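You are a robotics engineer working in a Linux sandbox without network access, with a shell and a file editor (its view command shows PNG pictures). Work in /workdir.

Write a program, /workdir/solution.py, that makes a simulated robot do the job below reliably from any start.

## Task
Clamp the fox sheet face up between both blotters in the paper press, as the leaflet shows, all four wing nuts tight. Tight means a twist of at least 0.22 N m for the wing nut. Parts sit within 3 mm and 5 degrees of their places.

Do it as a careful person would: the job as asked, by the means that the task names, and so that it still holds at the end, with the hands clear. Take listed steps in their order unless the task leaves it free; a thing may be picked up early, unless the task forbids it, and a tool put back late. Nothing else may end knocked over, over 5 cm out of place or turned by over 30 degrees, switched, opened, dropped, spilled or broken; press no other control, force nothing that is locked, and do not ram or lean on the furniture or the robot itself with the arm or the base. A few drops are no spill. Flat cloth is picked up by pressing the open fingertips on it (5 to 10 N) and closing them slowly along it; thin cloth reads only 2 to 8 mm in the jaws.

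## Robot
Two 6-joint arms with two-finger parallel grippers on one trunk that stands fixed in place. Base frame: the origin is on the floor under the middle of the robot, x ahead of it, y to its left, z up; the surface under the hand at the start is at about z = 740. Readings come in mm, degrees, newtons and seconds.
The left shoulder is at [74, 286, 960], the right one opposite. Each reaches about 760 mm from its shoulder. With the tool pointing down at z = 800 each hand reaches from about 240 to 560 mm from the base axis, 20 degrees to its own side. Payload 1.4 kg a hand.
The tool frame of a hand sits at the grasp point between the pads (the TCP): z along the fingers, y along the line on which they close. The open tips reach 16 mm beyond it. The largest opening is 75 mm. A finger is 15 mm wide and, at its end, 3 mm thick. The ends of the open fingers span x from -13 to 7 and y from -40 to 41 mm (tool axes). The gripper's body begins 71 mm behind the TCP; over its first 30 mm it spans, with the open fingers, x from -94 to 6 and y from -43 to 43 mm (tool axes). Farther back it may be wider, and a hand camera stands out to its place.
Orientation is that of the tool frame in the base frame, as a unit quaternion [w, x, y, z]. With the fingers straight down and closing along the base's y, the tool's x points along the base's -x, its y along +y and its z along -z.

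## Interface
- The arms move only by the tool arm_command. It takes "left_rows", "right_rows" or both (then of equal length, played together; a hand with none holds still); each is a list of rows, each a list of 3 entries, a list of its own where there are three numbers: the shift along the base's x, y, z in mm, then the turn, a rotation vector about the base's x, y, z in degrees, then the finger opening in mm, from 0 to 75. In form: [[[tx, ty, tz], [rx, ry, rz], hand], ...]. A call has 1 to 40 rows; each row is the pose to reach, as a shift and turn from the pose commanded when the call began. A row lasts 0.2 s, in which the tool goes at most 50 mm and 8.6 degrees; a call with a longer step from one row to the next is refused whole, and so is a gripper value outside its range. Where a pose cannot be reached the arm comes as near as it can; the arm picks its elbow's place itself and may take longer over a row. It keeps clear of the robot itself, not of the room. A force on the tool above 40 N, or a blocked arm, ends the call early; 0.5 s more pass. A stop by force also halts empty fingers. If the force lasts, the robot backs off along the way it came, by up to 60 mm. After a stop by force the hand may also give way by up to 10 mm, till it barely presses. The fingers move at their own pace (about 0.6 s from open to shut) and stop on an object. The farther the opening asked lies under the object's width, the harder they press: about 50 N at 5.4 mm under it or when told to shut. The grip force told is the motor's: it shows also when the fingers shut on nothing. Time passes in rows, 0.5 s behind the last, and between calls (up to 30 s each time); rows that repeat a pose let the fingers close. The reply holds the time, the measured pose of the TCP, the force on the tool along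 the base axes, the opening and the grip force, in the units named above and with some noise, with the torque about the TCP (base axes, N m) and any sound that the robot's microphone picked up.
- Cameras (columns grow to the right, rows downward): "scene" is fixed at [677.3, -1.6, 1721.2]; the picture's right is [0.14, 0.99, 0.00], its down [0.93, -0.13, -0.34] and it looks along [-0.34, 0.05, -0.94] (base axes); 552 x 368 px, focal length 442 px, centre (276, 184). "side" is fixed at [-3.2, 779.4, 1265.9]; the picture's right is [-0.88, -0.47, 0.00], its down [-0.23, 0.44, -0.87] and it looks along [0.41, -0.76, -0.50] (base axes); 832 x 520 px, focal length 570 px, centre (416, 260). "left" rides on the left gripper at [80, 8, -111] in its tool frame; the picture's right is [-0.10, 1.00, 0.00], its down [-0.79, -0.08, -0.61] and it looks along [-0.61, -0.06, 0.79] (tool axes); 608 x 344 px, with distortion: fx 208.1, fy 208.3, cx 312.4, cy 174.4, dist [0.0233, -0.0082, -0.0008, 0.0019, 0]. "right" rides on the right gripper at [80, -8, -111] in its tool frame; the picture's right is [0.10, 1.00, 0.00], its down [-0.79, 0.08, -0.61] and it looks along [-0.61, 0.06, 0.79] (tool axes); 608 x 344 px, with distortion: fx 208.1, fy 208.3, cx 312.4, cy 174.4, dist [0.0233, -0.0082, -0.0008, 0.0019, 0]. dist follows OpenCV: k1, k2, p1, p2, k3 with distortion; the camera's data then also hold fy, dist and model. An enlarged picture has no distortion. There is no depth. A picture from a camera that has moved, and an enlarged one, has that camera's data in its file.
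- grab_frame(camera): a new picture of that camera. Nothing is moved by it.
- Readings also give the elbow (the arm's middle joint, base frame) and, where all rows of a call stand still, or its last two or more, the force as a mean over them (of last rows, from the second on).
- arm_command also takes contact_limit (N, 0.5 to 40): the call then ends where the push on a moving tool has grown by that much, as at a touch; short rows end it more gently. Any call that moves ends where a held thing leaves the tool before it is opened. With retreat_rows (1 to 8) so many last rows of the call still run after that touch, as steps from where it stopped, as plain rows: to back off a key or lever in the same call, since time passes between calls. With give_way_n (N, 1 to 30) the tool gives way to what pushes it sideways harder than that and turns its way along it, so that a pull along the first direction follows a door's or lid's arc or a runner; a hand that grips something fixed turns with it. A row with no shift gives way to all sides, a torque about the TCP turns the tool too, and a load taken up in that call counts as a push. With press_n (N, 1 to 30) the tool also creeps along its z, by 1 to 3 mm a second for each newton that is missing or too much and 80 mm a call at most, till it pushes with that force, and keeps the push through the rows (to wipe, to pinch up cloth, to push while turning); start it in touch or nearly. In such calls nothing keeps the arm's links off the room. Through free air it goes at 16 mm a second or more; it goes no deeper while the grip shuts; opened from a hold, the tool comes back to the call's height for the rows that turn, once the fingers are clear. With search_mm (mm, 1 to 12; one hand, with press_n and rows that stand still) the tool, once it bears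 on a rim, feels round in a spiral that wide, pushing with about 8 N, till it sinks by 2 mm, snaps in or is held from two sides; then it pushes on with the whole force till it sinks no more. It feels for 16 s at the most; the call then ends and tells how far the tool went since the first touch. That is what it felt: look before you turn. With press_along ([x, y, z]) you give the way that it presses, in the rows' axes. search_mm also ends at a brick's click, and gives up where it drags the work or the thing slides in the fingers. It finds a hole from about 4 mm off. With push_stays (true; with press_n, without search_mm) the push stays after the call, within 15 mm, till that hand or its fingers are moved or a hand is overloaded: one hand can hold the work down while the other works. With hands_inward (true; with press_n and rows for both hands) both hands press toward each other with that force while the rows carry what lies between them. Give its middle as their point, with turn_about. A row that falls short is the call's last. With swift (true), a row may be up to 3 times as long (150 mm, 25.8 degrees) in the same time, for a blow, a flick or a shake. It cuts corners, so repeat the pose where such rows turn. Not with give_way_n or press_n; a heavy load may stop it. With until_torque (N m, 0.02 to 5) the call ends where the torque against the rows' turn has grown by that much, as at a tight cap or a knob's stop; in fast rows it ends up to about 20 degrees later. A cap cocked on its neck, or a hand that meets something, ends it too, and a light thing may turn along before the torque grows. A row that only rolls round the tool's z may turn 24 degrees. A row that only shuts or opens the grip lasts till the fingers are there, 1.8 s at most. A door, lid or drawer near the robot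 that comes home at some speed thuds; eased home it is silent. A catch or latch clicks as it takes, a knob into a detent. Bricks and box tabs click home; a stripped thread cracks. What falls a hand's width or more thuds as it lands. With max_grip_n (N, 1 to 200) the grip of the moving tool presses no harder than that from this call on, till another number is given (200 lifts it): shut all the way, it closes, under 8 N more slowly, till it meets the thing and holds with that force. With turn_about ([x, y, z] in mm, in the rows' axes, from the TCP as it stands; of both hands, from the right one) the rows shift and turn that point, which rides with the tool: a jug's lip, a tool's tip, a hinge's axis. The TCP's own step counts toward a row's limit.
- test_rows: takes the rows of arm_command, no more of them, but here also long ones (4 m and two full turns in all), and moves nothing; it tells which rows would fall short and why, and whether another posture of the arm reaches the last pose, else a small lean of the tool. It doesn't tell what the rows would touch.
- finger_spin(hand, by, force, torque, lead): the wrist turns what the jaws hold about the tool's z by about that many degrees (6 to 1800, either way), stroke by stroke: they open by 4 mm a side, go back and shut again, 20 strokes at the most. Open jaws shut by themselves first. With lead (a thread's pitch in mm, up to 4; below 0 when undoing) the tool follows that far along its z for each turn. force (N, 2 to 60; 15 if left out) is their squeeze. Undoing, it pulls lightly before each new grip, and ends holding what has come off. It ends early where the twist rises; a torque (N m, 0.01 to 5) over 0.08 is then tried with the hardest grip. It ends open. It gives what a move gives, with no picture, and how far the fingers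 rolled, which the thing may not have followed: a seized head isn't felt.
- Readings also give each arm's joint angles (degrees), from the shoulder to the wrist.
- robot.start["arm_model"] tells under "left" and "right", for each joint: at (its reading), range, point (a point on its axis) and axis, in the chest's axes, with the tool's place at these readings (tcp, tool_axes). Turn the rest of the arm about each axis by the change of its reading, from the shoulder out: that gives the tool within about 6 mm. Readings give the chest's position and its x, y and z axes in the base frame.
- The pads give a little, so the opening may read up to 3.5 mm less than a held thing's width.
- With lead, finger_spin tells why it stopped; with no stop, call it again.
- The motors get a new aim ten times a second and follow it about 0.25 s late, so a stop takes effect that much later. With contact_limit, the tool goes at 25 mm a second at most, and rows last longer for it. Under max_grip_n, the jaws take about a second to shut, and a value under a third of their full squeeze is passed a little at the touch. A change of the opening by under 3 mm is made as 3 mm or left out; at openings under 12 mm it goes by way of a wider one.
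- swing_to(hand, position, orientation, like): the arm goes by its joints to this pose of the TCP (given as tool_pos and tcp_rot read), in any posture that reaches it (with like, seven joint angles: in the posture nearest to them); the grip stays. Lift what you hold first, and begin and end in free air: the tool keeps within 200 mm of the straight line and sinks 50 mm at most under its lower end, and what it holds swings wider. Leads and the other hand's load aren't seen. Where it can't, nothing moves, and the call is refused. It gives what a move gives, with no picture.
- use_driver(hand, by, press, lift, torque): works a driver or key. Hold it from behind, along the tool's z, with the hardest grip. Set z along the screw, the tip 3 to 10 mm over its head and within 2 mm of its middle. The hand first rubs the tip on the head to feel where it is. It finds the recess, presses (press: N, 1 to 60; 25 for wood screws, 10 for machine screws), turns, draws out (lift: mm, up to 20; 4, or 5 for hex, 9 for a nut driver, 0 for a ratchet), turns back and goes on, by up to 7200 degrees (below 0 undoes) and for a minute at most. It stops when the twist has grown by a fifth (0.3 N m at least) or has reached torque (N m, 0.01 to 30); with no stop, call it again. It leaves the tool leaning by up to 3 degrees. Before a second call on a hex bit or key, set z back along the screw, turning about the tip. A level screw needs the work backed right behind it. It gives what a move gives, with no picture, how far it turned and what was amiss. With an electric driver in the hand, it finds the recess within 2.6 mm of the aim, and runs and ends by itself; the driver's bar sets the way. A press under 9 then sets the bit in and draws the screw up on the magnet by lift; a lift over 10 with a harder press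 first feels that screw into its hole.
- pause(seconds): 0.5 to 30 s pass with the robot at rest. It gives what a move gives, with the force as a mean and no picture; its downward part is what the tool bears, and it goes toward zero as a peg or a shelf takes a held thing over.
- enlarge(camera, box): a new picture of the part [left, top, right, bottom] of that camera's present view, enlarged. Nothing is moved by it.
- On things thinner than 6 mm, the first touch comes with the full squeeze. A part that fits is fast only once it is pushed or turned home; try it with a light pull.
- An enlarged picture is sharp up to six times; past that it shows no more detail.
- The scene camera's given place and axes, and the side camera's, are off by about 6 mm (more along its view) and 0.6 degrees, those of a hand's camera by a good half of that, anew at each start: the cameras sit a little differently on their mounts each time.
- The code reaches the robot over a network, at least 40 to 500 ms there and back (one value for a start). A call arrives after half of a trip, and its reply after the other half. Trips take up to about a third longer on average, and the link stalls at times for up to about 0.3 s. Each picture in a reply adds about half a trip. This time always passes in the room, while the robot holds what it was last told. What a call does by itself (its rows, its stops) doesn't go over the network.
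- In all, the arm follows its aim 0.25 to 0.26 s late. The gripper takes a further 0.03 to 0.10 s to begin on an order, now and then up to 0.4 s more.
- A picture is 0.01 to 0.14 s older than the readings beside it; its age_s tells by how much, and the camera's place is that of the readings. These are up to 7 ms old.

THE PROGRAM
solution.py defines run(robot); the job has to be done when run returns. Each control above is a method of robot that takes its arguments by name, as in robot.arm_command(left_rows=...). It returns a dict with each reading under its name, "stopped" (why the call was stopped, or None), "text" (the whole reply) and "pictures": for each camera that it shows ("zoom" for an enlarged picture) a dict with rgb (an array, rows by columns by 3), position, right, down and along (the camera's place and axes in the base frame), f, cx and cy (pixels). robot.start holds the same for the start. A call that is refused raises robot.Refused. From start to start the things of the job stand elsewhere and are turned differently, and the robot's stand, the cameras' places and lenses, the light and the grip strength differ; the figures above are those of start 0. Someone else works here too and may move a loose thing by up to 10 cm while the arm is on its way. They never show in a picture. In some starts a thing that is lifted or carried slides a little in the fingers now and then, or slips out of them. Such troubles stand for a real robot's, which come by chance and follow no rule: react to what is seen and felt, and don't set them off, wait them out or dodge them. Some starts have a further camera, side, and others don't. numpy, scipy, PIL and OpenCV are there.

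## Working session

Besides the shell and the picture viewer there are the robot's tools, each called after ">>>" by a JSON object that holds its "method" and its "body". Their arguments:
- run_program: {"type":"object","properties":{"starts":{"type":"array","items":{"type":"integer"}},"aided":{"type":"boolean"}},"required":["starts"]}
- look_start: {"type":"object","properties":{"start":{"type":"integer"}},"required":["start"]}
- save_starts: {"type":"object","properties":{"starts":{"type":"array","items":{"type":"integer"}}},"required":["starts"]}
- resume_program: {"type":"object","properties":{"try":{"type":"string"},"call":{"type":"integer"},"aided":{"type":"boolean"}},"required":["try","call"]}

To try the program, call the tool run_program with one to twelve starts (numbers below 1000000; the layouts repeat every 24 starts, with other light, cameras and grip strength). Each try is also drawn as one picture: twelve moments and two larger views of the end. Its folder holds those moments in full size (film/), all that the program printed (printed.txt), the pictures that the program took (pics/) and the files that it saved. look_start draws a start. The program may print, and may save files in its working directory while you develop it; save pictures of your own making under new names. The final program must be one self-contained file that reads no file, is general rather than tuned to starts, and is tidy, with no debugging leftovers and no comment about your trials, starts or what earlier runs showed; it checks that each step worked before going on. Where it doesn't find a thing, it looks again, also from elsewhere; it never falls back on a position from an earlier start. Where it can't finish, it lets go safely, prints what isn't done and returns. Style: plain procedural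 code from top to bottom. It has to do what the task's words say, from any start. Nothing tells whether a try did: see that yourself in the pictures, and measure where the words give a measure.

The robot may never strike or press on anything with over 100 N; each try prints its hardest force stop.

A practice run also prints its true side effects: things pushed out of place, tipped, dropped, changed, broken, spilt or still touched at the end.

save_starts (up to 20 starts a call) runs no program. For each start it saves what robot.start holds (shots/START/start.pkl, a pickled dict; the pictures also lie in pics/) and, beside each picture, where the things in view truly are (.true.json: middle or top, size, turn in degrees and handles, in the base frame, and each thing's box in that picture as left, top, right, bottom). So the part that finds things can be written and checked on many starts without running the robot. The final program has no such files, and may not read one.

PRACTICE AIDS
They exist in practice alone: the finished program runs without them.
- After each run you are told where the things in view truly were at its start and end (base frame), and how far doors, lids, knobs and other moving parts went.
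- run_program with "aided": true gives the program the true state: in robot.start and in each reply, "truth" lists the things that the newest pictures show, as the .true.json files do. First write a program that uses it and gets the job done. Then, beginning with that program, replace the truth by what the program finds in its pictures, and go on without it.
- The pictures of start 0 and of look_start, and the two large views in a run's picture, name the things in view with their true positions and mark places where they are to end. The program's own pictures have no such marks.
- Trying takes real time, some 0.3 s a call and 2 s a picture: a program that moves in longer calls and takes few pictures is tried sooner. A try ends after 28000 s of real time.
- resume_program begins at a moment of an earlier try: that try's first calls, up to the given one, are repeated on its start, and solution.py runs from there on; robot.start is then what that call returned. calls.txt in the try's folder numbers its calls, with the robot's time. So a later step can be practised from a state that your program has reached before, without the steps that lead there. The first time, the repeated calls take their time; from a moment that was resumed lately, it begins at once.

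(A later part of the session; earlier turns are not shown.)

>>> {"method": "run_program", "body": {"starts": [176,177,178,179,180,181,182,184,185,186,187,207]}}

```text
start 176: the program ran to its end; ended at 2127 s after 1248 calls; force stops 0; side effects: none; picture: runs/092_start176/film.png
truly, at the start (base frame, mm): press base middle [558.0, 200.0, 776.0], turned -90.0 degrees; blotter middle [583.0, -58.0, 815.0], turned 90.0 degrees; fox sheet middle [583.0, -11.0, 805.0], turned -90.0 degrees; blotter middle [583.0, -108.0, 815.0], turned 90.0 degrees; press plate middle [573.0, 455.0, 767.0], turned -90.0 degrees; spacer washer middle [413.0, 586.0, 752.0], turned -165.0 degrees; spacer washer middle [395.0, 281.0, 752.0], turned 165.0 degrees; spacer washer middle [489.0, 329.0, 752.0], turned 115.0 degrees; spacer washer middle [382.0, 441.0, 752.0], turned 9.0 degrees; wing nut middle [405.0, 55.0, 756.0], turned 138.0 degrees; wing nut middle [412.0, -34.0, 756.0], turned 92.0 degrees; wing nut middle [426.0, -84.0, 758.0], turned -170.0 degrees; wing nut middle [426.0, -146.0, 758.0], turned -155.0 degrees; folded shirt middle [503.0, -544.0, 771.0], turned -89.0 degrees; folded shirt middle [513.0, -540.0, 750.0], turned -91.0 degrees
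truly, at the end (base frame, mm): press base middle [557.0, 194.0, 775.0], turned -92.0 degrees; blotter middle [558.0, 195.0, 770.0], turned -92.0 degrees; fox sheet middle [556.0, 194.0, 771.0], turned -93.0 degrees; blotter middle [556.0, 196.0, 773.0], turned -93.0 degrees; press plate middle [557.0, 195.0, 793.0], turned -92.0 degrees; spacer washer middle [656.0, 267.0, 791.0], turned 159.0 degrees; spacer washer middle [457.0, 122.0, 789.0], turned -71.0 degrees; spacer washer middle [462.0, 273.0, 789.0], turned 21.0 degrees; spacer washer middle [651.0, 116.0, 791.0], turned -17.0 degrees; wing nut middle [456.0, 122.0, 803.0], turned -146.0 degrees; wing nut middle [652.0, 116.0, 805.0], turned -155.0 degrees; wing nut middle [657.0, 266.0, 805.0], turned 168.0 degrees; wing nut middle [461.0, 272.0, 803.0], turned -132.0 degrees
The press is loaded and its four nuts are tight.

start 177: the program ran to its end; ended at 86 s after 82 calls; force stops 0; side effects: none; picture: runs/092_start177/film.png
truly, at the start (base frame, mm): press base middle [508.0, 100.0, 776.0], turned -90.0 degrees; blotter middle [533.0, -158.0, 815.0], turned 90.0 degrees; fox sheet middle [533.0, -111.0, 805.0], turned -90.0 degrees; blotter middle [533.0, -208.0, 815.0], turned 90.0 degrees; press plate middle [523.0, 355.0, 767.0], turned -90.0 degrees; spacer washer middle [341.0, 387.0, 752.0], turned 169.0 degrees; spacer washer middle [358.0, 223.0, 752.0], turned 139.0 degrees; spacer washer middle [415.0, 476.0, 752.0], turned 172.0 degrees; spacer washer middle [322.0, 489.0, 749.0], turned 23.0 degrees; wing nut middle [376.0, -60.0, 758.0], turned 160.0 degrees; wing nut middle [376.0, -122.0, 758.0], turned 175.0 degrees; wing nut middle [376.0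, -184.0, 758.0], turned -170.0 degrees; wing nut middle [376.0, -246.0, 758.0], turned -155.0 degrees; press drawing board middle [488.0, 100.0, 744.0], turned -90.0 degrees; sheet holder middle [533.0, -160.0, 762.0], turned -90.0 degrees
truly, at the end (base frame, mm): press base middle [508.0, 100.0, 776.0], turned -90.0 degrees; blotter middle [533.0, -158.0, 815.0], turned 90.0 degrees; fox sheet middle [533.0, -111.0, 805.0], turned -90.0 degrees; blotter middle [533.0, -208.0, 815.0], turned 90.0 degrees; press plate middle [523.0, 355.0, 767.0], turned -90.0 degrees; spacer washer middle [341.0, 387.0, 752.0], turned 169.0 degrees; spacer washer middle [358.0, 223.0, 752.0], turned 139.0 degrees; spacer washer middle [415.0, 476.0, 752.0], turned 172.0 degrees; spacer washer middle [322.0, 489.0, 749.0], turned 23.0 degrees; wing nut middle [376.0, -60.0, 758.0], turned 160.0 degrees; wing nut middle [376.0, -122.0, 758.0], turned 175.0 degrees; wing nut middle [376.0, -184.0, 758.0], turned -170.0 degrees; wing nut middle [376.0, -246.0, 758.0], turned -155.0 degrees
Not done: finding the parts, calibrating the arms, laying the sheets, laying the plate, finding the washers and nuts, putting on the washers, putting on the nuts, tightening the nuts, looking at the press, sliding the press back to its place (the drawing board was not found).

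start 178: the program ran to its end; ended at 4785 s after 2367 calls; force stops 0; side effects: none; picture: runs/092_start178/film.png
truly, at the start (base frame, mm): press base middle [558.0, 200.0, 776.0], turned -90.0 degrees; blotter middle [583.0, -58.0, 815.0], turned 90.0 degrees; fox sheet middle [583.0, -11.0, 805.0], turned -90.0 degrees; blotter middle [583.0, -108.0, 815.0], turned 90.0 degrees; press plate middle [507.0, 597.0, 767.0], turned -2.0 degrees; spacer washer middle [435.0, 426.0, 752.0], turned 26.0 degrees; spacer washer middle [407.0, 242.0, 752.0], turned 39.0 degrees; spacer washer middle [372.0, 381.0, 749.0], turned -172.0 degrees; spacer washer middle [372.0, 491.0, 749.0], turned 144.0 degrees; wing nut middle [425.0, 49.0, 756.0], turned -112.0 degrees; wing nut middle [426.0, -22.0, 758.0], turned 175.0 degrees; wing nut middle [426.0, -84.0, 758.0], turned -170.0 degrees; wing nut middle [426.0, -146.0, 758.0], turned -155.0 degrees; folded shirt middle [503.0, -544.0, 771.0], turned -89.0 degrees; folded shirt middle [513.0, -540.0, 750.0], turned -91.0 degrees; press drawing board middle [538.0, 200.0, 744.0], turned -90.0 degrees
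truly, at the end (base frame, mm): press base middle [428.0, 309.0, 775.0], turned -95.0 degrees; blotter middle [429.0, 310.0, 770.0], turned -95.0 degrees; fox sheet middle [432.0, 312.0, 771.0], turned -96.0 degrees; blotter middle [430.0, 311.0, 776.0], turned -96.0 degrees; press plate middle [428.0, 309.0, 796.0], turned -95.0 degrees; spacer washer middle [336.0, 392.0, 792.0], turned -34.0 degrees; spacer washer middle [323.0, 243.0, 786.0], turned -2.0 degrees; spacer washer middle [532.0, 375.0, 800.0], turned 98.0 degrees; spacer washer middle [519.0, 226.0, 794.0], turned -172.0 degrees; wing nut middle [336.0, 393.0, 807.0], turned -95.0 degrees; wing nut middle [324.0, 243.0, 801.0], turned 116.0 degrees; wing nut middle [519.0, 226.0, 809.0], turned 118.0 degrees; wing nut middle [430.0, 151.0, 758.0], turned 159.0 degrees
Not done: putting on the nuts, tightening the nuts, looking at the press, sliding the press back to its place (a stud is not where it was seen).

start 179: the program ran to its end; ended at 2324 s after 1186 calls; force stops 0; side effects: none; picture: runs/092_start179/film.png
truly, at the start (base frame, mm): press base middle [458.0, 0.0, 776.0], turned -90.0 degrees; blotter middle [483.0, -258.0, 815.0], turned 90.0 degrees; fox sheet middle [483.0, -211.0, 805.0], turned -90.0 degrees; blotter middle [483.0, -308.0, 815.0], turned 90.0 degrees; press plate middle [470.0, 355.0, 767.0], turned 163.0 degrees; spacer washer middle [340.0, 150.0, 752.0], turned 110.0 degrees; spacer washer middle [274.0, 48.0, 750.0], turned -38.0 degrees; spacer washer middle [497.0, 171.0, 752.0], turned 154.0 degrees; spacer washer middle [273.0, 106.0, 750.0], turned 154.0 degrees; wing nut middle [326.0, -160.0, 758.0], turned 160.0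 degrees; wing nut middle [326.0, -222.0, 758.0], turned 175.0 degrees; wing nut middle [320.0, -295.0, 756.0], turned -64.0 degrees; wing nut middle [326.0, -346.0, 758.0], turned -155.0 degrees; sheet holder middle [483.0, -260.0, 762.0], turned -90.0 degrees; press drawing board middle [438.0, 0.0, 744.0], turned -90.0 degrees
truly, at the end (base frame, mm): press base middle [457.0, 6.0, 776.0], turned -90.0 degrees; blotter middle [458.0, 7.0, 771.0], turned -90.0 degrees; fox sheet middle [457.0, 6.0, 772.0], turned -90.0 degrees; blotter middle [457.0, 5.0, 774.0], turned -90.0 degrees; press plate middle [457.0, 6.0, 794.0], turned 91.0 degrees; spacer washer middle [358.0, 80.0, 791.0], turned 77.0 degrees; spacer washer middle [554.0, 82.0, 791.0], turned -35.0 degrees; spacer washer middle [359.0, -70.0, 791.0], turned 130.0 degrees; spacer washer middle [556.0, -68.0, 791.0], turned 115.0 degrees; wing nut middle [554.0, 82.0, 805.0], turned 80.0 degrees; wing nut middle [358.0, 80.0, 805.0], turned 20.0 degrees; wing nut middle [555.0, -68.0, 805.0], turned -115.0 degrees; wing nut middle [359.0, -70.0, 805.0], turned -88.0 degrees
The press is loaded and its four nuts are tight.

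start 180: the program ran to its end; ended at 1943 s after 1075 calls; force stops 1, the hardest at 40 N; side effects: none; picture: runs/092_start180/film.png
truly, at the start (base frame, mm): press base middle [458.0, 200.0, 776.0], turned -90.0 degrees; blotter middle [483.0, -58.0, 815.0], turned 90.0 degrees; fox sheet middle [483.0, -11.0, 805.0], turned -90.0 degrees; blotter middle [483.0, -108.0, 815.0], turned 90.0 degrees; press plate middle [478.0, 549.0, 767.0], turned 30.0 degrees; spacer washer middle [532.0, 332.0, 752.0], turned -164.0 degrees; spacer washer middle [422.0, 333.0, 752.0], turned 34.0 degrees; spacer washer middle [311.0, 481.0, 752.0], turned 90.0 degrees; spacer washer middle [282.0, 570.0, 752.0], turned -98.0 degrees; wing nut middle [326.0, 40.0, 758.0], turned 160.0 degrees; wing nut middle [326.0, -22.0, 758.0], turned 175.0 degrees; wing nut middle [326.0, -84.0, 758.0], turned -170.0 degrees; wing nut middle [333.0, -152.0, 756.0], turned 136.0 degrees; sheet holder middle [483.0, -60.0, 762.0], turned -90.0 degrees; press drawing board middle [438.0, 200.0, 744.0], turned -90.0 degrees
truly, at the end (base frame, mm): press base middle [460.0, 203.0, 776.0], turned -90.0 degrees; blotter middle [459.0, 204.0, 771.0], turned -90.0 degrees; fox sheet middle [460.0, 204.0, 772.0], turned -90.0 degrees; blotter middle [460.0, 204.0, 774.0], turned -90.0 degrees; press plate middle [461.0, 203.0, 794.0], turned 90.0 degrees; spacer washer middle [361.0, 129.0, 791.0], turned 90.0 degrees; spacer washer middle [558.0, 278.0, 791.0], turned -43.0 degrees; spacer washer middle [558.0, 128.0, 791.0], turned 2.0 degrees; spacer washer middle [362.0, 277.0, 791.0], turned -157.0 degrees; wing nut middle [362.0, 128.0, 805.0], turned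 -137.0 degrees; wing nut middle [362.0, 278.0, 805.0], turned -108.0 degrees; wing nut middle [558.0, 278.0, 805.0], turned -117.0 degrees; wing nut middle [558.0, 128.0, 805.0], turned -135.0 degrees; folded shirt middle [403.0, -545.0, 771.0], turned -89.0 degrees; folded shirt middle [413.0, -540.0, 750.0], turned -91.0 degrees
A part shifted in the fingers as it was set down.
The press is loaded and its four nuts are tight.

start 181: the program ran to its end; ended at 2118 s after 1098 calls; force stops 0; side effects: none; picture: runs/092_start181/film.png
truly, at the start (base frame, mm): press base middle [458.0, 100.0, 776.0], turned -90.0 degrees; blotter middle [483.0, -158.0, 815.0], turned 90.0 degrees; fox sheet middle [483.0, -111.0, 805.0], turned -90.0 degrees; blotter middle [483.0, -208.0, 815.0], turned 90.0 degrees; press plate middle [473.0, 355.0, 767.0], turned -90.0 degrees; spacer washer middle [306.0, 54.0, 752.0], turned -90.0 degrees; spacer washer middle [275.0, 499.0, 749.0], turned -2.0 degrees; spacer washer middle [285.0, 427.0, 752.0], turned -39.0 degrees; spacer washer middle [474.0, 229.0, 752.0], turned 137.0 degrees; wing nut middle [337.0, -82.0, 756.0], turned 178.0 degrees; wing nut middle [343.0, -128.0, 756.0], turned -35.0 degrees; wing nut middle [326.0, -184.0, 758.0], turned -170.0 degrees; wing nut middle [326.0, -246.0, 758.0], turned -155.0 degrees; press drawing board middle [438.0, 100.0, 744.0], turned -90.0 degrees; sheet holder middle [483.0, -160.0, 762.0], turned -90.0 degrees; leaflet middle [730.0, 184.0, 873.0], turned -92.0 degrees
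truly, at the end (base frame, mm): press base middle [460.0, 102.0, 776.0], turned -91.0 degrees; blotter middle [460.0, 103.0, 771.0], turned -91.0 degrees; fox sheet middle [459.0, 102.0, 772.0], turned -91.0 degrees; blotter middle [460.0, 101.0, 774.0], turned -91.0 degrees; press plate middle [460.0, 102.0, 794.0], turned -91.0 degrees; spacer washer middle [363.0, 178.0, 791.0], turned 29.0 degrees; spacer washer middle [556.0, 26.0, 791.0], turned 167.0 degrees; spacer washer middle [559.0, 176.0, 791.0], turned -127.0 degrees; spacer washer middle [361.0, 29.0, 791.0], turned 29.0 degrees; wing nut middle [559.0, 176.0, 805.0], turned -136.0 degrees; wing nut middle [363.0, 178.0, 805.0], turned 46.0 degrees; wing nut middle [557.0, 26.0, 805.0], turned -144.0 degrees; wing nut middle [361.0, 28.0, 805.0], turned -40.0 degrees; folded shirt middle [403.0, -645.0, 771.0], turned -89.0 degrees; folded shirt middle [413.0, -640.0, 750.0], turned -91.0 degrees
The press is loaded and its four nuts are tight.

start 182: the program ran to its end; ended at 2051 s after 1185 calls; force stops 0; side effects: none; picture: runs/092_start182/film.png
truly, at the start (base frame, mm): press base middle [508.0, 0.0, 776.0], turned -90.0 degrees; blotter middle [533.0, -258.0, 815.0], turned 90.0 degrees; fox sheet middle [533.0, -211.0, 805.0], turned -90.0 degrees; blotter middle [533.0, -308.0, 815.0], turned 90.0 degrees; press plate middle [549.0, 335.0, 767.0], turned -2.0 degrees; spacer washer middle [329.0, 111.0, 752.0], turned -10.0 degrees; spacer washer middle [392.0, 127.0, 752.0], turned -15.0 degrees; spacer washer middle [446.0, 125.0, 752.0], turned 70.0 degrees; spacer washer middle [371.0, 316.0, 752.0], turned -23.0 degrees; wing nut middle [376.0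, -160.0, 758.0], turned 160.0 degrees; wing nut middle [354.0, -243.0, 756.0], turned 154.0 degrees; wing nut middle [376.0, -284.0, 758.0], turned -170.0 degrees; wing nut middle [376.0, -346.0, 758.0], turned -155.0 degrees; sheet holder middle [533.0, -260.0, 762.0], turned -90.0 degrees; press drawing board middle [488.0, 0.0, 744.0], turned -90.0 degrees
truly, at the end (base frame, mm): press base middle [497.0, 2.0, 776.0], turned -94.0 degrees; blotter middle [495.0, 3.0, 771.0], turned -94.0 degrees; fox sheet middle [496.0, 3.0, 772.0], turned -94.0 degrees; blotter middle [496.0, 2.0, 774.0], turned -94.0 degrees; press plate middle [497.0, 1.0, 794.0], turned -94.0 degrees; spacer washer middle [405.0, 83.0, 791.0], turned -12.0 degrees; spacer washer middle [395.0, -67.0, 789.0], turned -137.0 degrees; spacer washer middle [591.0, -80.0, 791.0], turned -29.0 degrees; spacer washer middle [600.0, 70.0, 792.0], turned -28.0 degrees; wing nut middle [600.0, 70.0, 807.0], turned -109.0 degrees; wing nut middle [404.0, 82.0, 805.0], turned -180.0 degrees; wing nut middle [590.0, -80.0, 805.0], turned -132.0 degrees; wing nut middle [395.0, -67.0, 804.0], turned -65.0 degrees
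A part shifted in the fingers as it was set down.
The press is loaded and its four nuts are tight.

start 184: the program ran to its end; ended at 1820 s after 1047 calls; force stops 0; side effects: none; picture: runs/092_start184/film.png
truly, at the start (base frame, mm): press base middle [458.0, 50.0, 776.0], turned -90.0 degrees; blotter middle [483.0, -208.0, 815.0], turned 90.0 degrees; fox sheet middle [483.0, -161.0, 805.0], turned -90.0 degrees; blotter middle [483.0, -258.0, 815.0], turned 90.0 degrees; press plate middle [510.0, 300.0, 767.0], turned 3.0 degrees; spacer washer middle [273.0, 221.0, 749.0], turned -74.0 degrees; spacer washer middle [311.0, 273.0, 752.0], turned 90.0 degrees; spacer washer middle [320.0, 448.0, 750.0], turned -138.0 degrees; spacer washer middle [286.0, 394.0, 752.0], turned -94.0 degrees; wing nut middle [326.0, -110.0, 758.0], turned 160.0 degrees; wing nut middle [326.0, -172.0, 758.0], turned 175.0 degrees; wing nut middle [326.0, -234.0, 758.0], turned -170.0 degrees; wing nut middle [326.0, -296.0, 758.0], turned -155.0 degrees; sheet holder middle [483.0, -210.0, 762.0], turned -90.0 degrees; press drawing board middle [438.0, 50.0, 744.0], turned -90.0 degrees
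truly, at the end (base frame, mm): press base middle [466.0, 47.0, 776.0], turned -94.0 degrees; blotter middle [467.0, 47.0, 771.0], turned -94.0 degrees; fox sheet middle [466.0, 48.0, 772.0], turned -95.0 degrees; blotter middle [467.0, 46.0, 774.0], turned -94.0 degrees; press plate middle [466.0, 47.0, 794.0], turned -94.0 degrees; spacer washer middle [569.0, 115.0, 791.0], turned -90.0 degrees; spacer washer middle [373.0, 128.0, 791.0], turned 97.0 degrees; spacer washer middle [559.0, -34.0, 791.0], turned 110.0 degrees; spacer washer middle [364.0, -21.0, 791.0], turned 153.0 degrees; wing nut middle [569.0, 115.0, 805.0], turned -117.0 degrees; wing nut middle [373.0, 128.0, 805.0], turned -120.0 degrees; wing nut middle [559.0, -34.0, 805.0], turned -145.0 degrees; wing nut middle [363.0, -22.0, 805.0], turned -65.0 degrees; folded shirt middle [403.0, -695.0, 771.0], turned -89.0 degrees; folded shirt middle [413.0, -691.0, 750.0], turned -91.0 degrees
The press is loaded and its four nuts are tight.

start 185: the program ran to its end; ended at 1945 s after 1071 calls; force stops 0; side effects: none; picture: runs/092_start185/film.png
truly, at the start (base frame, mm): press base middle [508.0, 100.0, 776.0], turned -90.0 degrees; blotter middle [533.0, -158.0, 815.0], turned 90.0 degrees; fox sheet middle [533.0, -111.0, 805.0], turned -90.0 degrees; blotter middle [533.0, -208.0, 815.0], turned 90.0 degrees; press plate middle [523.0, 355.0, 767.0], turned -90.0 degrees; spacer washer middle [529.0, 234.0, 752.0], turned -180.0 degrees; spacer washer middle [463.0, 485.0, 752.0], turned -31.0 degrees; spacer washer middle [370.0, 222.0, 752.0], turned -111.0 degrees; spacer washer middle [332.0, 363.0, 752.0], turned 3.0 degrees; wing nut middle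 [376.0, -60.0, 758.0], turned 160.0 degrees; wing nut middle [389.0, -133.0, 756.0], turned -134.0 degrees; wing nut middle [367.0, -174.0, 756.0], turned -5.0 degrees; wing nut middle [376.0, -246.0, 758.0], turned -155.0 degrees; sheet holder middle [533.0, -160.0, 762.0], turned -90.0 degrees; press drawing board middle [488.0, 100.0, 744.0], turned -90.0 degrees
truly, at the end (base frame, mm): press base middle [510.0, 102.0, 775.0], turned -91.0 degrees; blotter middle [510.0, 102.0, 770.0], turned -90.0 degrees; fox sheet middle [510.0, 103.0, 771.0], turned -91.0 degrees; blotter middle [510.0, 102.0, 773.0], turned -92.0 degrees; press plate middle [510.0, 102.0, 793.0], turned -91.0 degrees; spacer washer middle [411.0, 27.0, 789.0], turned 52.0 degrees; spacer washer middle [607.0, 25.0, 791.0], turned -77.0 degrees; spacer washer middle [412.0, 178.0, 788.0], turned -57.0 degrees; spacer washer middle [609.0, 176.0, 791.0], turned -23.0 degrees; wing nut middle [608.0, 176.0, 805.0], turned -114.0 degrees; wing nut middle [413.0, 178.0, 803.0], turned 45.0 degrees; wing nut middle [607.0, 26.0, 805.0], turned 44.0 degrees; wing nut middle [411.0, 28.0, 803.0], turned -84.0 degrees
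The press is loaded and its four nuts are tight.

start 186: the program ran to its end; ended at 2405 s after 1136 calls; force stops 0; side effects: none; picture: runs/092_start186/film.png
truly, at the start (base frame, mm): press base middle [508.0, 150.0, 776.0], turned -90.0 degrees; blotter middle [533.0, -108.0, 815.0], turned 90.0 degrees; fox sheet middle [533.0, -61.0, 805.0], turned -90.0 degrees; blotter middle [533.0, -158.0, 815.0], turned 90.0 degrees; press plate middle [523.0, 405.0, 767.0], turned -90.0 degrees; spacer washer middle [342.0, 367.0, 752.0], turned -121.0 degrees; spacer washer middle [503.0, 537.0, 752.0], turned 112.0 degrees; spacer washer middle [324.0, 220.0, 750.0], turned -84.0 degrees; spacer washer middle [393.0, 529.0, 752.0], turned -25.0 degrees; wing nut middle [378.0, 5.0, 756.0], turned 72.0 degrees; wing nut middle [376.0, -72.0, 758.0], turned 175.0 degrees; wing nut middle [376.0, -134.0, 758.0], turned -170.0 degrees; wing nut middle [376.0, -196.0, 758.0], turned -155.0 degrees; press drawing board middle [488.0, 150.0, 744.0], turned -90.0 degrees; sheet holder middle [533.0, -110.0, 762.0], turned -90.0 degrees
truly, at the end (base frame, mm): press base middle [512.0, 151.0, 775.0], turned -92.0 degrees; blotter middle [513.0, 153.0, 770.0], turned -92.0 degrees; fox sheet middle [512.0, 152.0, 771.0], turned -92.0 degrees; blotter middle [512.0, 152.0, 773.0], turned -92.0 degrees; press plate middle [511.0, 152.0, 793.0], turned -92.0 degrees; spacer washer middle [611.0, 223.0, 791.0], turned -173.0 degrees; spacer washer middle [415.0, 229.0, 789.0], turned 63.0 degrees; spacer washer middle [607.0, 73.0, 791.0], turned -105.0 degrees; spacer washer middle [411.0, 79.0, 789.0], turned -105.0 degrees; wing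 nut middle [416.0, 229.0, 803.0], turned -146.0 degrees; wing nut middle [612.0, 223.0, 805.0], turned -152.0 degrees; wing nut middle [607.0, 73.0, 805.0], turned -122.0 degrees; wing nut middle [411.0, 79.0, 803.0], turned -40.0 degrees
The press is loaded and its four nuts are tight.

start 187: the program ran to its end; ended at 2914 s after 1789 calls; force stops 0; side effects: none; picture: runs/092_start187/film.png
truly, at the start (base frame, mm): press base middle [458.0, 50.0, 776.0], turned -90.0 degrees; blotter middle [483.0, -208.0, 815.0], turned 90.0 degrees; fox sheet middle [483.0, -161.0, 805.0], turned -90.0 degrees; blotter middle [483.0, -258.0, 815.0], turned 90.0 degrees; press plate middle [519.0, 295.0, 767.0], turned 2.0 degrees; spacer washer middle [386.0, 428.0, 752.0], turned 63.0 degrees; spacer washer middle [303.0, 426.0, 752.0], turned 31.0 degrees; spacer washer middle [341.0, 184.0, 752.0], turned -142.0 degrees; spacer washer middle [275.0, 193.0, 750.0], turned 136.0 degrees; wing nut middle [326.0, -110.0, 758.0], turned 160.0 degrees; wing nut middle [326.0, -172.0, 758.0], turned 175.0 degrees; wing nut middle [326.0, -234.0, 758.0], turned -170.0 degrees; wing nut middle [312.0, -315.0, 756.0], turned -179.0 degrees; sheet holder middle [483.0, -210.0, 762.0], turned -90.0 degrees; press drawing board middle [438.0, 50.0, 744.0], turned -90.0 degrees
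truly, at the end (base frame, mm): press base middle [464.0, 51.0, 775.0], turned -90.0 degrees; blotter middle [464.0, 50.0, 770.0], turned -90.0 degrees; fox sheet middle [464.0, 52.0, 771.0], turned -90.0 degrees; blotter middle [462.0, 51.0, 773.0], turned -87.0 degrees; press plate middle [463.0, 52.0, 793.0], turned 90.0 degrees; spacer washer middle [367.0, 125.0, 789.0], turned -15.0 degrees; spacer washer middle [562.0, 125.0, 791.0], turned -47.0 degrees; spacer washer middle [366.0, -24.0, 789.0], turned 95.0 degrees; spacer washer middle [562.0, -24.0, 791.0], turned 45.0 degrees; wing nut middle [562.0, 125.0, 805.0], turned -97.0 degrees; wing nut middle [366.0, -24.0, 803.0], turned 41.0 degrees; wing nut middle [562.0, -25.0, 805.0], turned -131.0 degrees; wing nut middle [366.0, 126.0, 803.0], turned -81.0 degrees; folded shirt middle [403.0, -695.0, 771.0], turned -89.0 degrees
The press is loaded and its four nuts are tight.

start 207: the program ran to its end; ended at 2108 s after 1190 calls; force stops 0; side effects: none; picture: runs/092_start207/film.png
truly, at the start (base frame, mm): press base middle [508.0, 50.0, 776.0], turned -90.0 degrees; blotter middle [533.0, -208.0, 815.0], turned 90.0 degrees; fox sheet middle [533.0, -161.0, 805.0], turned -90.0 degrees; blotter middle [533.0, -258.0, 815.0], turned 90.0 degrees; press plate middle [523.0, 305.0, 767.0], turned -90.0 degrees; spacer washer middle [415.0, 430.0, 752.0], turned 80.0 degrees; spacer washer middle [370.0, 173.0, 752.0], turned 65.0 degrees; spacer washer middle [335.0, 438.0, 752.0], turned 2.0 degrees; spacer washer middle [477.0, 173.0, 752.0], turned 155.0 degrees; wing nut middle [376.0, -110.0, 758.0], turned 160.0 degrees; wing nut middle [376.0, -172.0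, 758.0], turned 175.0 degrees; wing nut middle [376.0, -234.0, 758.0], turned -170.0 degrees; wing nut middle [384.0, -306.0, 756.0], turned -57.0 degrees; press drawing board middle [488.0, 50.0, 744.0], turned -90.0 degrees; sheet holder middle [533.0, -210.0, 762.0], turned -90.0 degrees
truly, at the end (base frame, mm): press base middle [509.0, 47.0, 776.0], turned -91.0 degrees; blotter middle [508.0, 48.0, 771.0], turned -91.0 degrees; fox sheet middle [508.0, 49.0, 772.0], turned -91.0 degrees; blotter middle [508.0, 48.0, 774.0], turned -91.0 degrees; press plate middle [509.0, 47.0, 794.0], turned -91.0 degrees; spacer washer middle [608.0, 121.0, 791.0], turned 69.0 degrees; spacer washer middle [409.0, -26.0, 791.0], turned 59.0 degrees; spacer washer middle [606.0, -29.0, 791.0], turned -59.0 degrees; spacer washer middle [412.0, 124.0, 791.0], turned 39.0 degrees; wing nut middle [608.0, 120.0, 805.0], turned -107.0 degrees; wing nut middle [412.0, 124.0, 805.0], turned -112.0 degrees; wing nut middle [409.0, -26.0, 805.0], turned -68.0 degrees; wing nut middle [605.0, -30.0, 805.0], turned 58.0 degrees
The press is loaded and its four nuts are tight.
```

```bash
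cd /workdir; cmp solution.py final_092.py; ls runs/092_start177/pics | head -12 | tr '\n' ' '; ls runs/092_start177/pics | wc -l; sed -n 86,135p src/e_survey.py; sed -n 318,377p src/e_survey.py; sed -n 1,41p src/c_vis.py
```

```text
000_left.json 000_left.png 000_right.json 000_right.png 000_scene.json 000_scene.png 000_side.json 000_side.png 006_zoom.json 006_zoom.png 014_zoom.json 014_zoom.png 32
def find_board(view):
    image, shown = top_down(view, BOARD_Z)
    bare = shown & (woody(image) < 0.2) & (bluish(image) < 0.2) & (image[..., 1] > 30)
    near = (np.abs(MAP - [490, 100]) < [200, 350]).all(-1)
    table, board = np.percentile(greenness(image)[bare & near], [15, 85])
    evidence = (2 * ramp(greenness(image), table, board) - 1) * bare
    boards = rectangles(evidence, BOARD, BOARD_Z, np.arange(-8, 8.1, 1), near, 1)
    if not boards:
        raise Trouble("the drawing board was not found")
    rim = [along_sides(corners(BOARD), 40) + (green_inside,)]
    job.board = fit(view, boards[0], rim, [10, 10, 0.01, 0.01, 0.01, 2], [6, 4, 2])[0]


def wooden_rectangles(view):
    image, shown = top_down(view, 762)
    wood = np.maximum(woody(image), bluish(image) * (job.sheets[0].state == "laid"))
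    evidence = (2 * wood - 1) * shown * (apply(inv(job.board), map_points(762))[..., 0] > -BOARD[0] - 25)
    return rectangles(evidence, PRESS, 762, np.arange(0, 180, 5), over_board(map_points(762), 60), 3)


def whole_board(margin):
    return apply(job.board, corners(np.add(BOARD, margin)))


def locate_base(view, guess, reach):
    return locate(view, BASE, swivelled(guess, (0, -4, 4)), reach, [30, 30, 30, 5, 5, 5])


def locate_plate(view, guess, reach):
    """The plate as it lies like the guess, or tilted from that where this fits clearly better."""
    kind = COVERED_PLATE if job.closed else PLATE
    guesses = nudged(best_overlaps(view, kind, swivelled(guess, (0, -4, 4, -8, 8)), reach)[0])
    level, level_fit = best_fit(view, kind, guesses, 5, [30, 30, 3, 0.3, 0.3, 5], 0.94)
    tilted, tilted_fit = best_fit(view, kind, [level] + guesses, 5, [30, 30, 4, 3, 3, 5], max(0.85, level_fit - 0.02))
    return (tilted, tilted_fit) if tilted_fit > level_fit + 0.03 else (level, level_fit)


def find_base(view):
    """The base by the outline on its top; once its height is known, also by its rim, as sheets hide that outline."""
    for T in wooden_rectangles(view):
        close, T = scene_view(apply(T, corners(PRESS)), 35), levelled(T, BASE_Z)
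        if job.base is None:
            base, found = locate_base(close, T, 30)
        else:
            base, found = locate(close, RIMMED_BASE, swivelled(T, (0, -4, 4)), 30, [30, 30, 0.02, 0.02, 0.02, 5])
        show("base", close, T[:3, 3], found)  # DEV
        if found > 0.6:
            return base
    return None


def search_small(kind, parts, everywhere):
    """Finds the loose washers or nuts anew; where more are sighted than there can be, the plainest count."""
    parts[:] = [part for part in parts if part.state != "loose"]
    sightings = [(part.T, np.inf) for part in parts]
    for view, look in viewpoints():
        for on_plate in (False, True):
            if len(plainly_seen(sightings)) < 4:
                find_small(view, look, kind, sightings, on_plate)
        if len(plainly_seen(sightings)) >= 4 or not everywhere:
            break
    sightings.sort(key=lambda sighting: -sighting[1])
    parts += [new_part(kind, T) for T, _ in sightings[len(parts):4]]


def press_parts():
    return [part for part in job.sheets + [job.plate] + job.washers + job.nuts if part.state in ("laid", "on")]


def press_is_at(base):
    """Notes a new place of the base and of all that is on it; the base looks the same from both ends."""
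    base = base @ flat(0, 0, 0, 180 * (base[:3, 0] @ job.base[:3, 0] < 0))
    for part in press_parts():
        part.T = base @ inv(job.base) @ part.T
    job.base = base


def level_camera():
    """Finds the board and the base, and corrects the fixed camera so that the base is level and at its height."""
    find_board(scene_view(map_points(BOARD_Z)[::30, ::30], 0))
    base = search(find_base, "press base")
    job.base = levelled(base, BASE_Z)
    job.scene_pose = job.base @ inv(base) @ job.scene_pose
    find_board(scene_view(whole_board(100), 0))


def survey():
    """Finds all the things where they are now."""
    for arm in job.arms:
        park(arm)
    if job.base is None:
        level_camera()
    elif job.plate.state == "laid":
        plate = levelled(search(find_plate, "press"), BASE_Z)
        press_is_at(plate)
    else:
        press_is_at(levelled(search(find_base, "press base"), BASE_Z))
    if job.plate.state == "loose":
        job.plate.T = search(find_plate, "plate")
    if job.sheets[2].state == "racked":
        job.rack = search(find_rack, "rack of sheets")
    for i, sheet in enumerate(job.sheets):
        sheet.T = slot_pose(job.rack, i) if sheet.state == "racked" else sheet.T
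    if job.closed:
        check_studs()
    search_small(WASHER, job.washers, job.plate.state == "laid")
    search_small(NUT, job.nuts, job.plate.state == "laid")
    job.surveyed = True


# ---------------------------------------------------------------- pictures

def camera_pose(picture):
    axes = np.c_[picture["right"], picture["down"], picture["along"]]
    return pose(Rotation.from_matrix(axes).as_matrix(), picture["position"])


def brightened(image, values, level):
    """The image, made brighter where the brightest of these values fall short of the level."""
    return (image * np.clip(level / (np.percentile(values[::3, ::3], 97) + 1), 1, 5)).astype("f4")


def make_view(picture, T):
    """A picture from a camera at T; screens are bodies that hide things, decoys mark edges that are not to count."""
    image = brightened(picture["rgb"], picture["rgb"].max(2), 110)
    return SimpleNamespace(image=image, T=T, f=picture["f"], centre=np.array([picture["cx"], picture["cy"]]),
                           screens=[], decoys=np.zeros(image.shape[:2], "f4"))


def altered(view, **changes):
    return SimpleNamespace(**{**vars(view), **changes})


def project(view, P):
    Q = (np.asarray(P, float) - view.T[:3, 3]) @ view.T[:3, :3]
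    return Q[..., :2] / np.maximum(Q[..., 2:], 1) * view.f + view.centre


def back_project(view, pixels, z):
    """Where the rays through the pixels meet the level z."""
    xy = (np.asarray(pixels, float) - view.centre) / view.f
    rays = np.concatenate([xy, np.ones_like(xy[..., :1])], -1) @ view.T[:3, :3].T
    return view.T[:3, 3] + rays * (z - view.T[2, 3]) / rays[..., 2:]


def sample(image, pixels):
    grid = (pixels.reshape(len(pixels), -1, 2) - 0.5).astype("f4")
    values = cv2.remap(image, grid, None, cv2.INTER_LINEAR, borderMode=cv2.BORDER_REPLICATE)
    return values.reshape(pixels.shape[:-1] + image.shape[2:])
```

View /workdir/runs/092_start178/film.png

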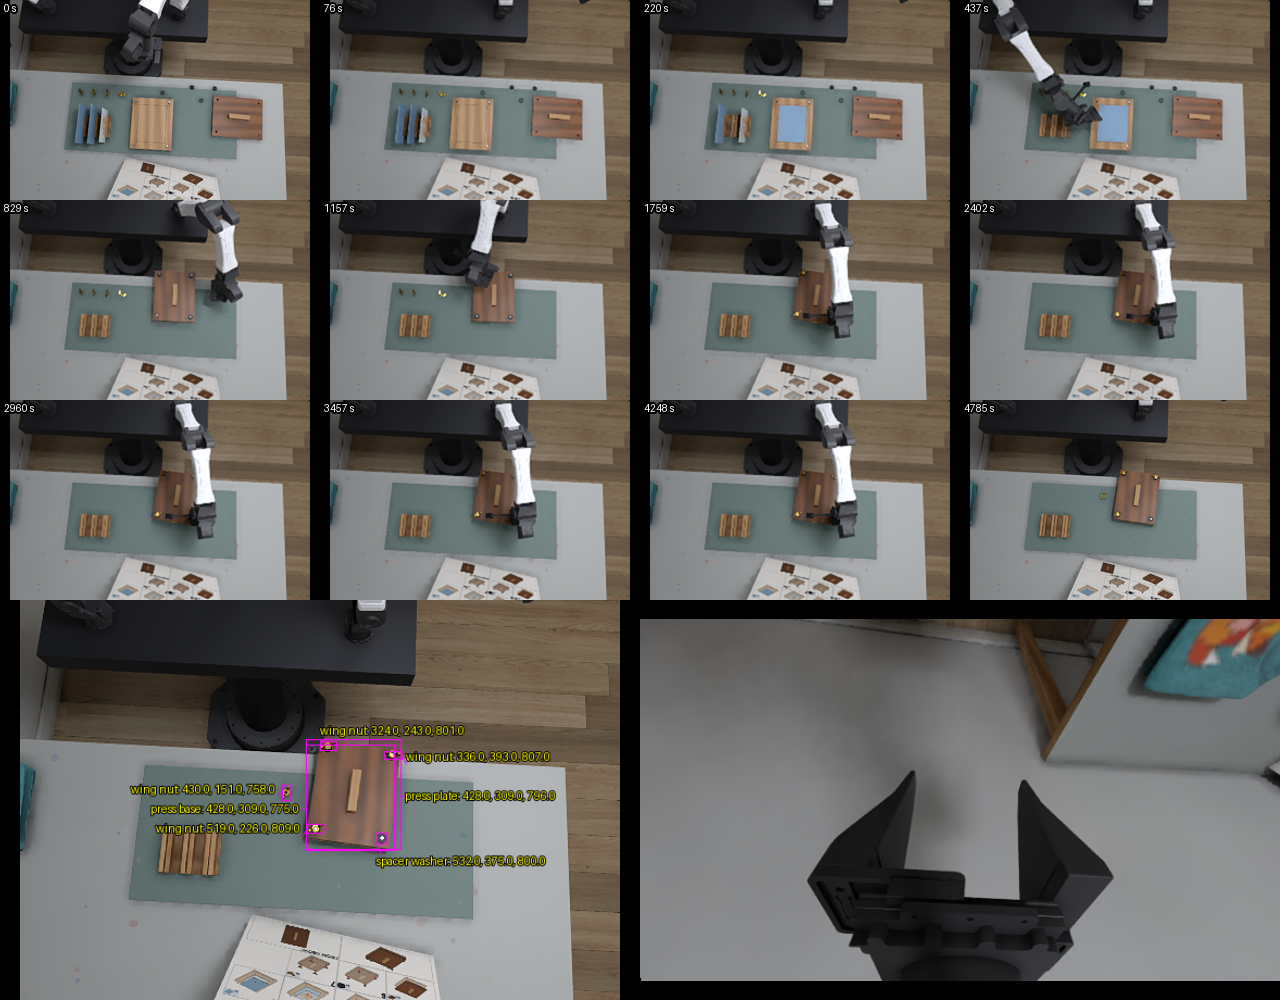

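```bash
cd /workdir; ls; cmp solution.py final_092.py && echo same; ls runs/092_start177 runs/092_start177/pics; cat runs/092_start177/printed.txt
```

```text
ana1.py
ana2.py
ana3.py
ana4.py
build.py
cal1.pkl
cal1.py
cal2.py
col.py
e1.py
e2.py
e3.py
e60.py
ed.py
exp1.py
exp10.py
exp11.py
exp12.py
exp13.py
exp14.py
exp15.py
exp16.py
exp2.py
exp20.py
exp3.py
exp4.py
exp5.py
exp50.py
exp51.py
exp52.py
exp6.py
exp7.py
exp8.py
exp9.py
final_065.py
final_084.py
final_092.py
fing.py
fing2.py
lg.sh
lg2.sh
lg3.sh
lib.py
lint.py
ll.sh
map1.py
meas.py
meas2.py
meas3.py
mm.py
mont.py
off.py
old
p1.py
p2.py
p3.py
p4.py
peek.py
pics
pk.sh
runs
shots
solution.py
src
src_bak_056
src_bak_060
src_bak_063
src_bak_065
src_bak_074
src_bak_076
src_bak_084
src_bak_092
start0
t1.py
t10.py
t11.py
t12.py
t13.py
t14.py
t15.py
t16.py
t17.py
t18.py
t19.py
t2.py
t20.py
t21.py
t22.py
t23.py
t24.py
t25.py
t26.py
t27.py
t28.py
t29.py
t3.py
t30.py
t31.py
t32.py
t33.py
t34.py
t35.py
t36.py
t37.py
t38.py
t39.py
t4.py
t40.py
t41.py
t42.py
t43.py
t44.py
t45.py
t46.py
t47.py
t48.py
t49.py
t49b.txt
t5.py
t50.py
t51.py
t52.py
t53.py
t54.py
t55.py
t6.py
t7.py
t8.py
t9.py
t90.py
t91.py
t92.py
t93.py
t9a.txt
t_cand.py
tab.py
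tidy1.py
tidy2.py
same
runs/092_start177:
calls.txt
film
film.png
pics
printed.txt
solution.py

runs/092_start177/pics:
000_left.json
000_left.png
000_right.json
000_right.png
000_scene.json
000_scene.png
000_side.json
000_side.png
006_zoom.json
006_zoom.png
014_zoom.json
014_zoom.png
022_zoom.json
022_zoom.png
030_zoom.json
030_zoom.png
038_zoom.json
038_zoom.png
046_zoom.json
046_zoom.png
054_zoom.json
054_zoom.png
063_zoom.json
063_zoom.png
071_zoom.json
071_zoom.png
079_zoom.json
079_zoom.png
087_zoom.json
087_zoom.png
095_zoom.json
095_zoom.png
Not done: finding the parts, calibrating the arms, laying the sheets, laying the plate, finding the washers and nuts, putting on the washers, putting on the nuts, tightening the nuts, looking at the press, sliding the press back to its place (the drawing board was not found).
```

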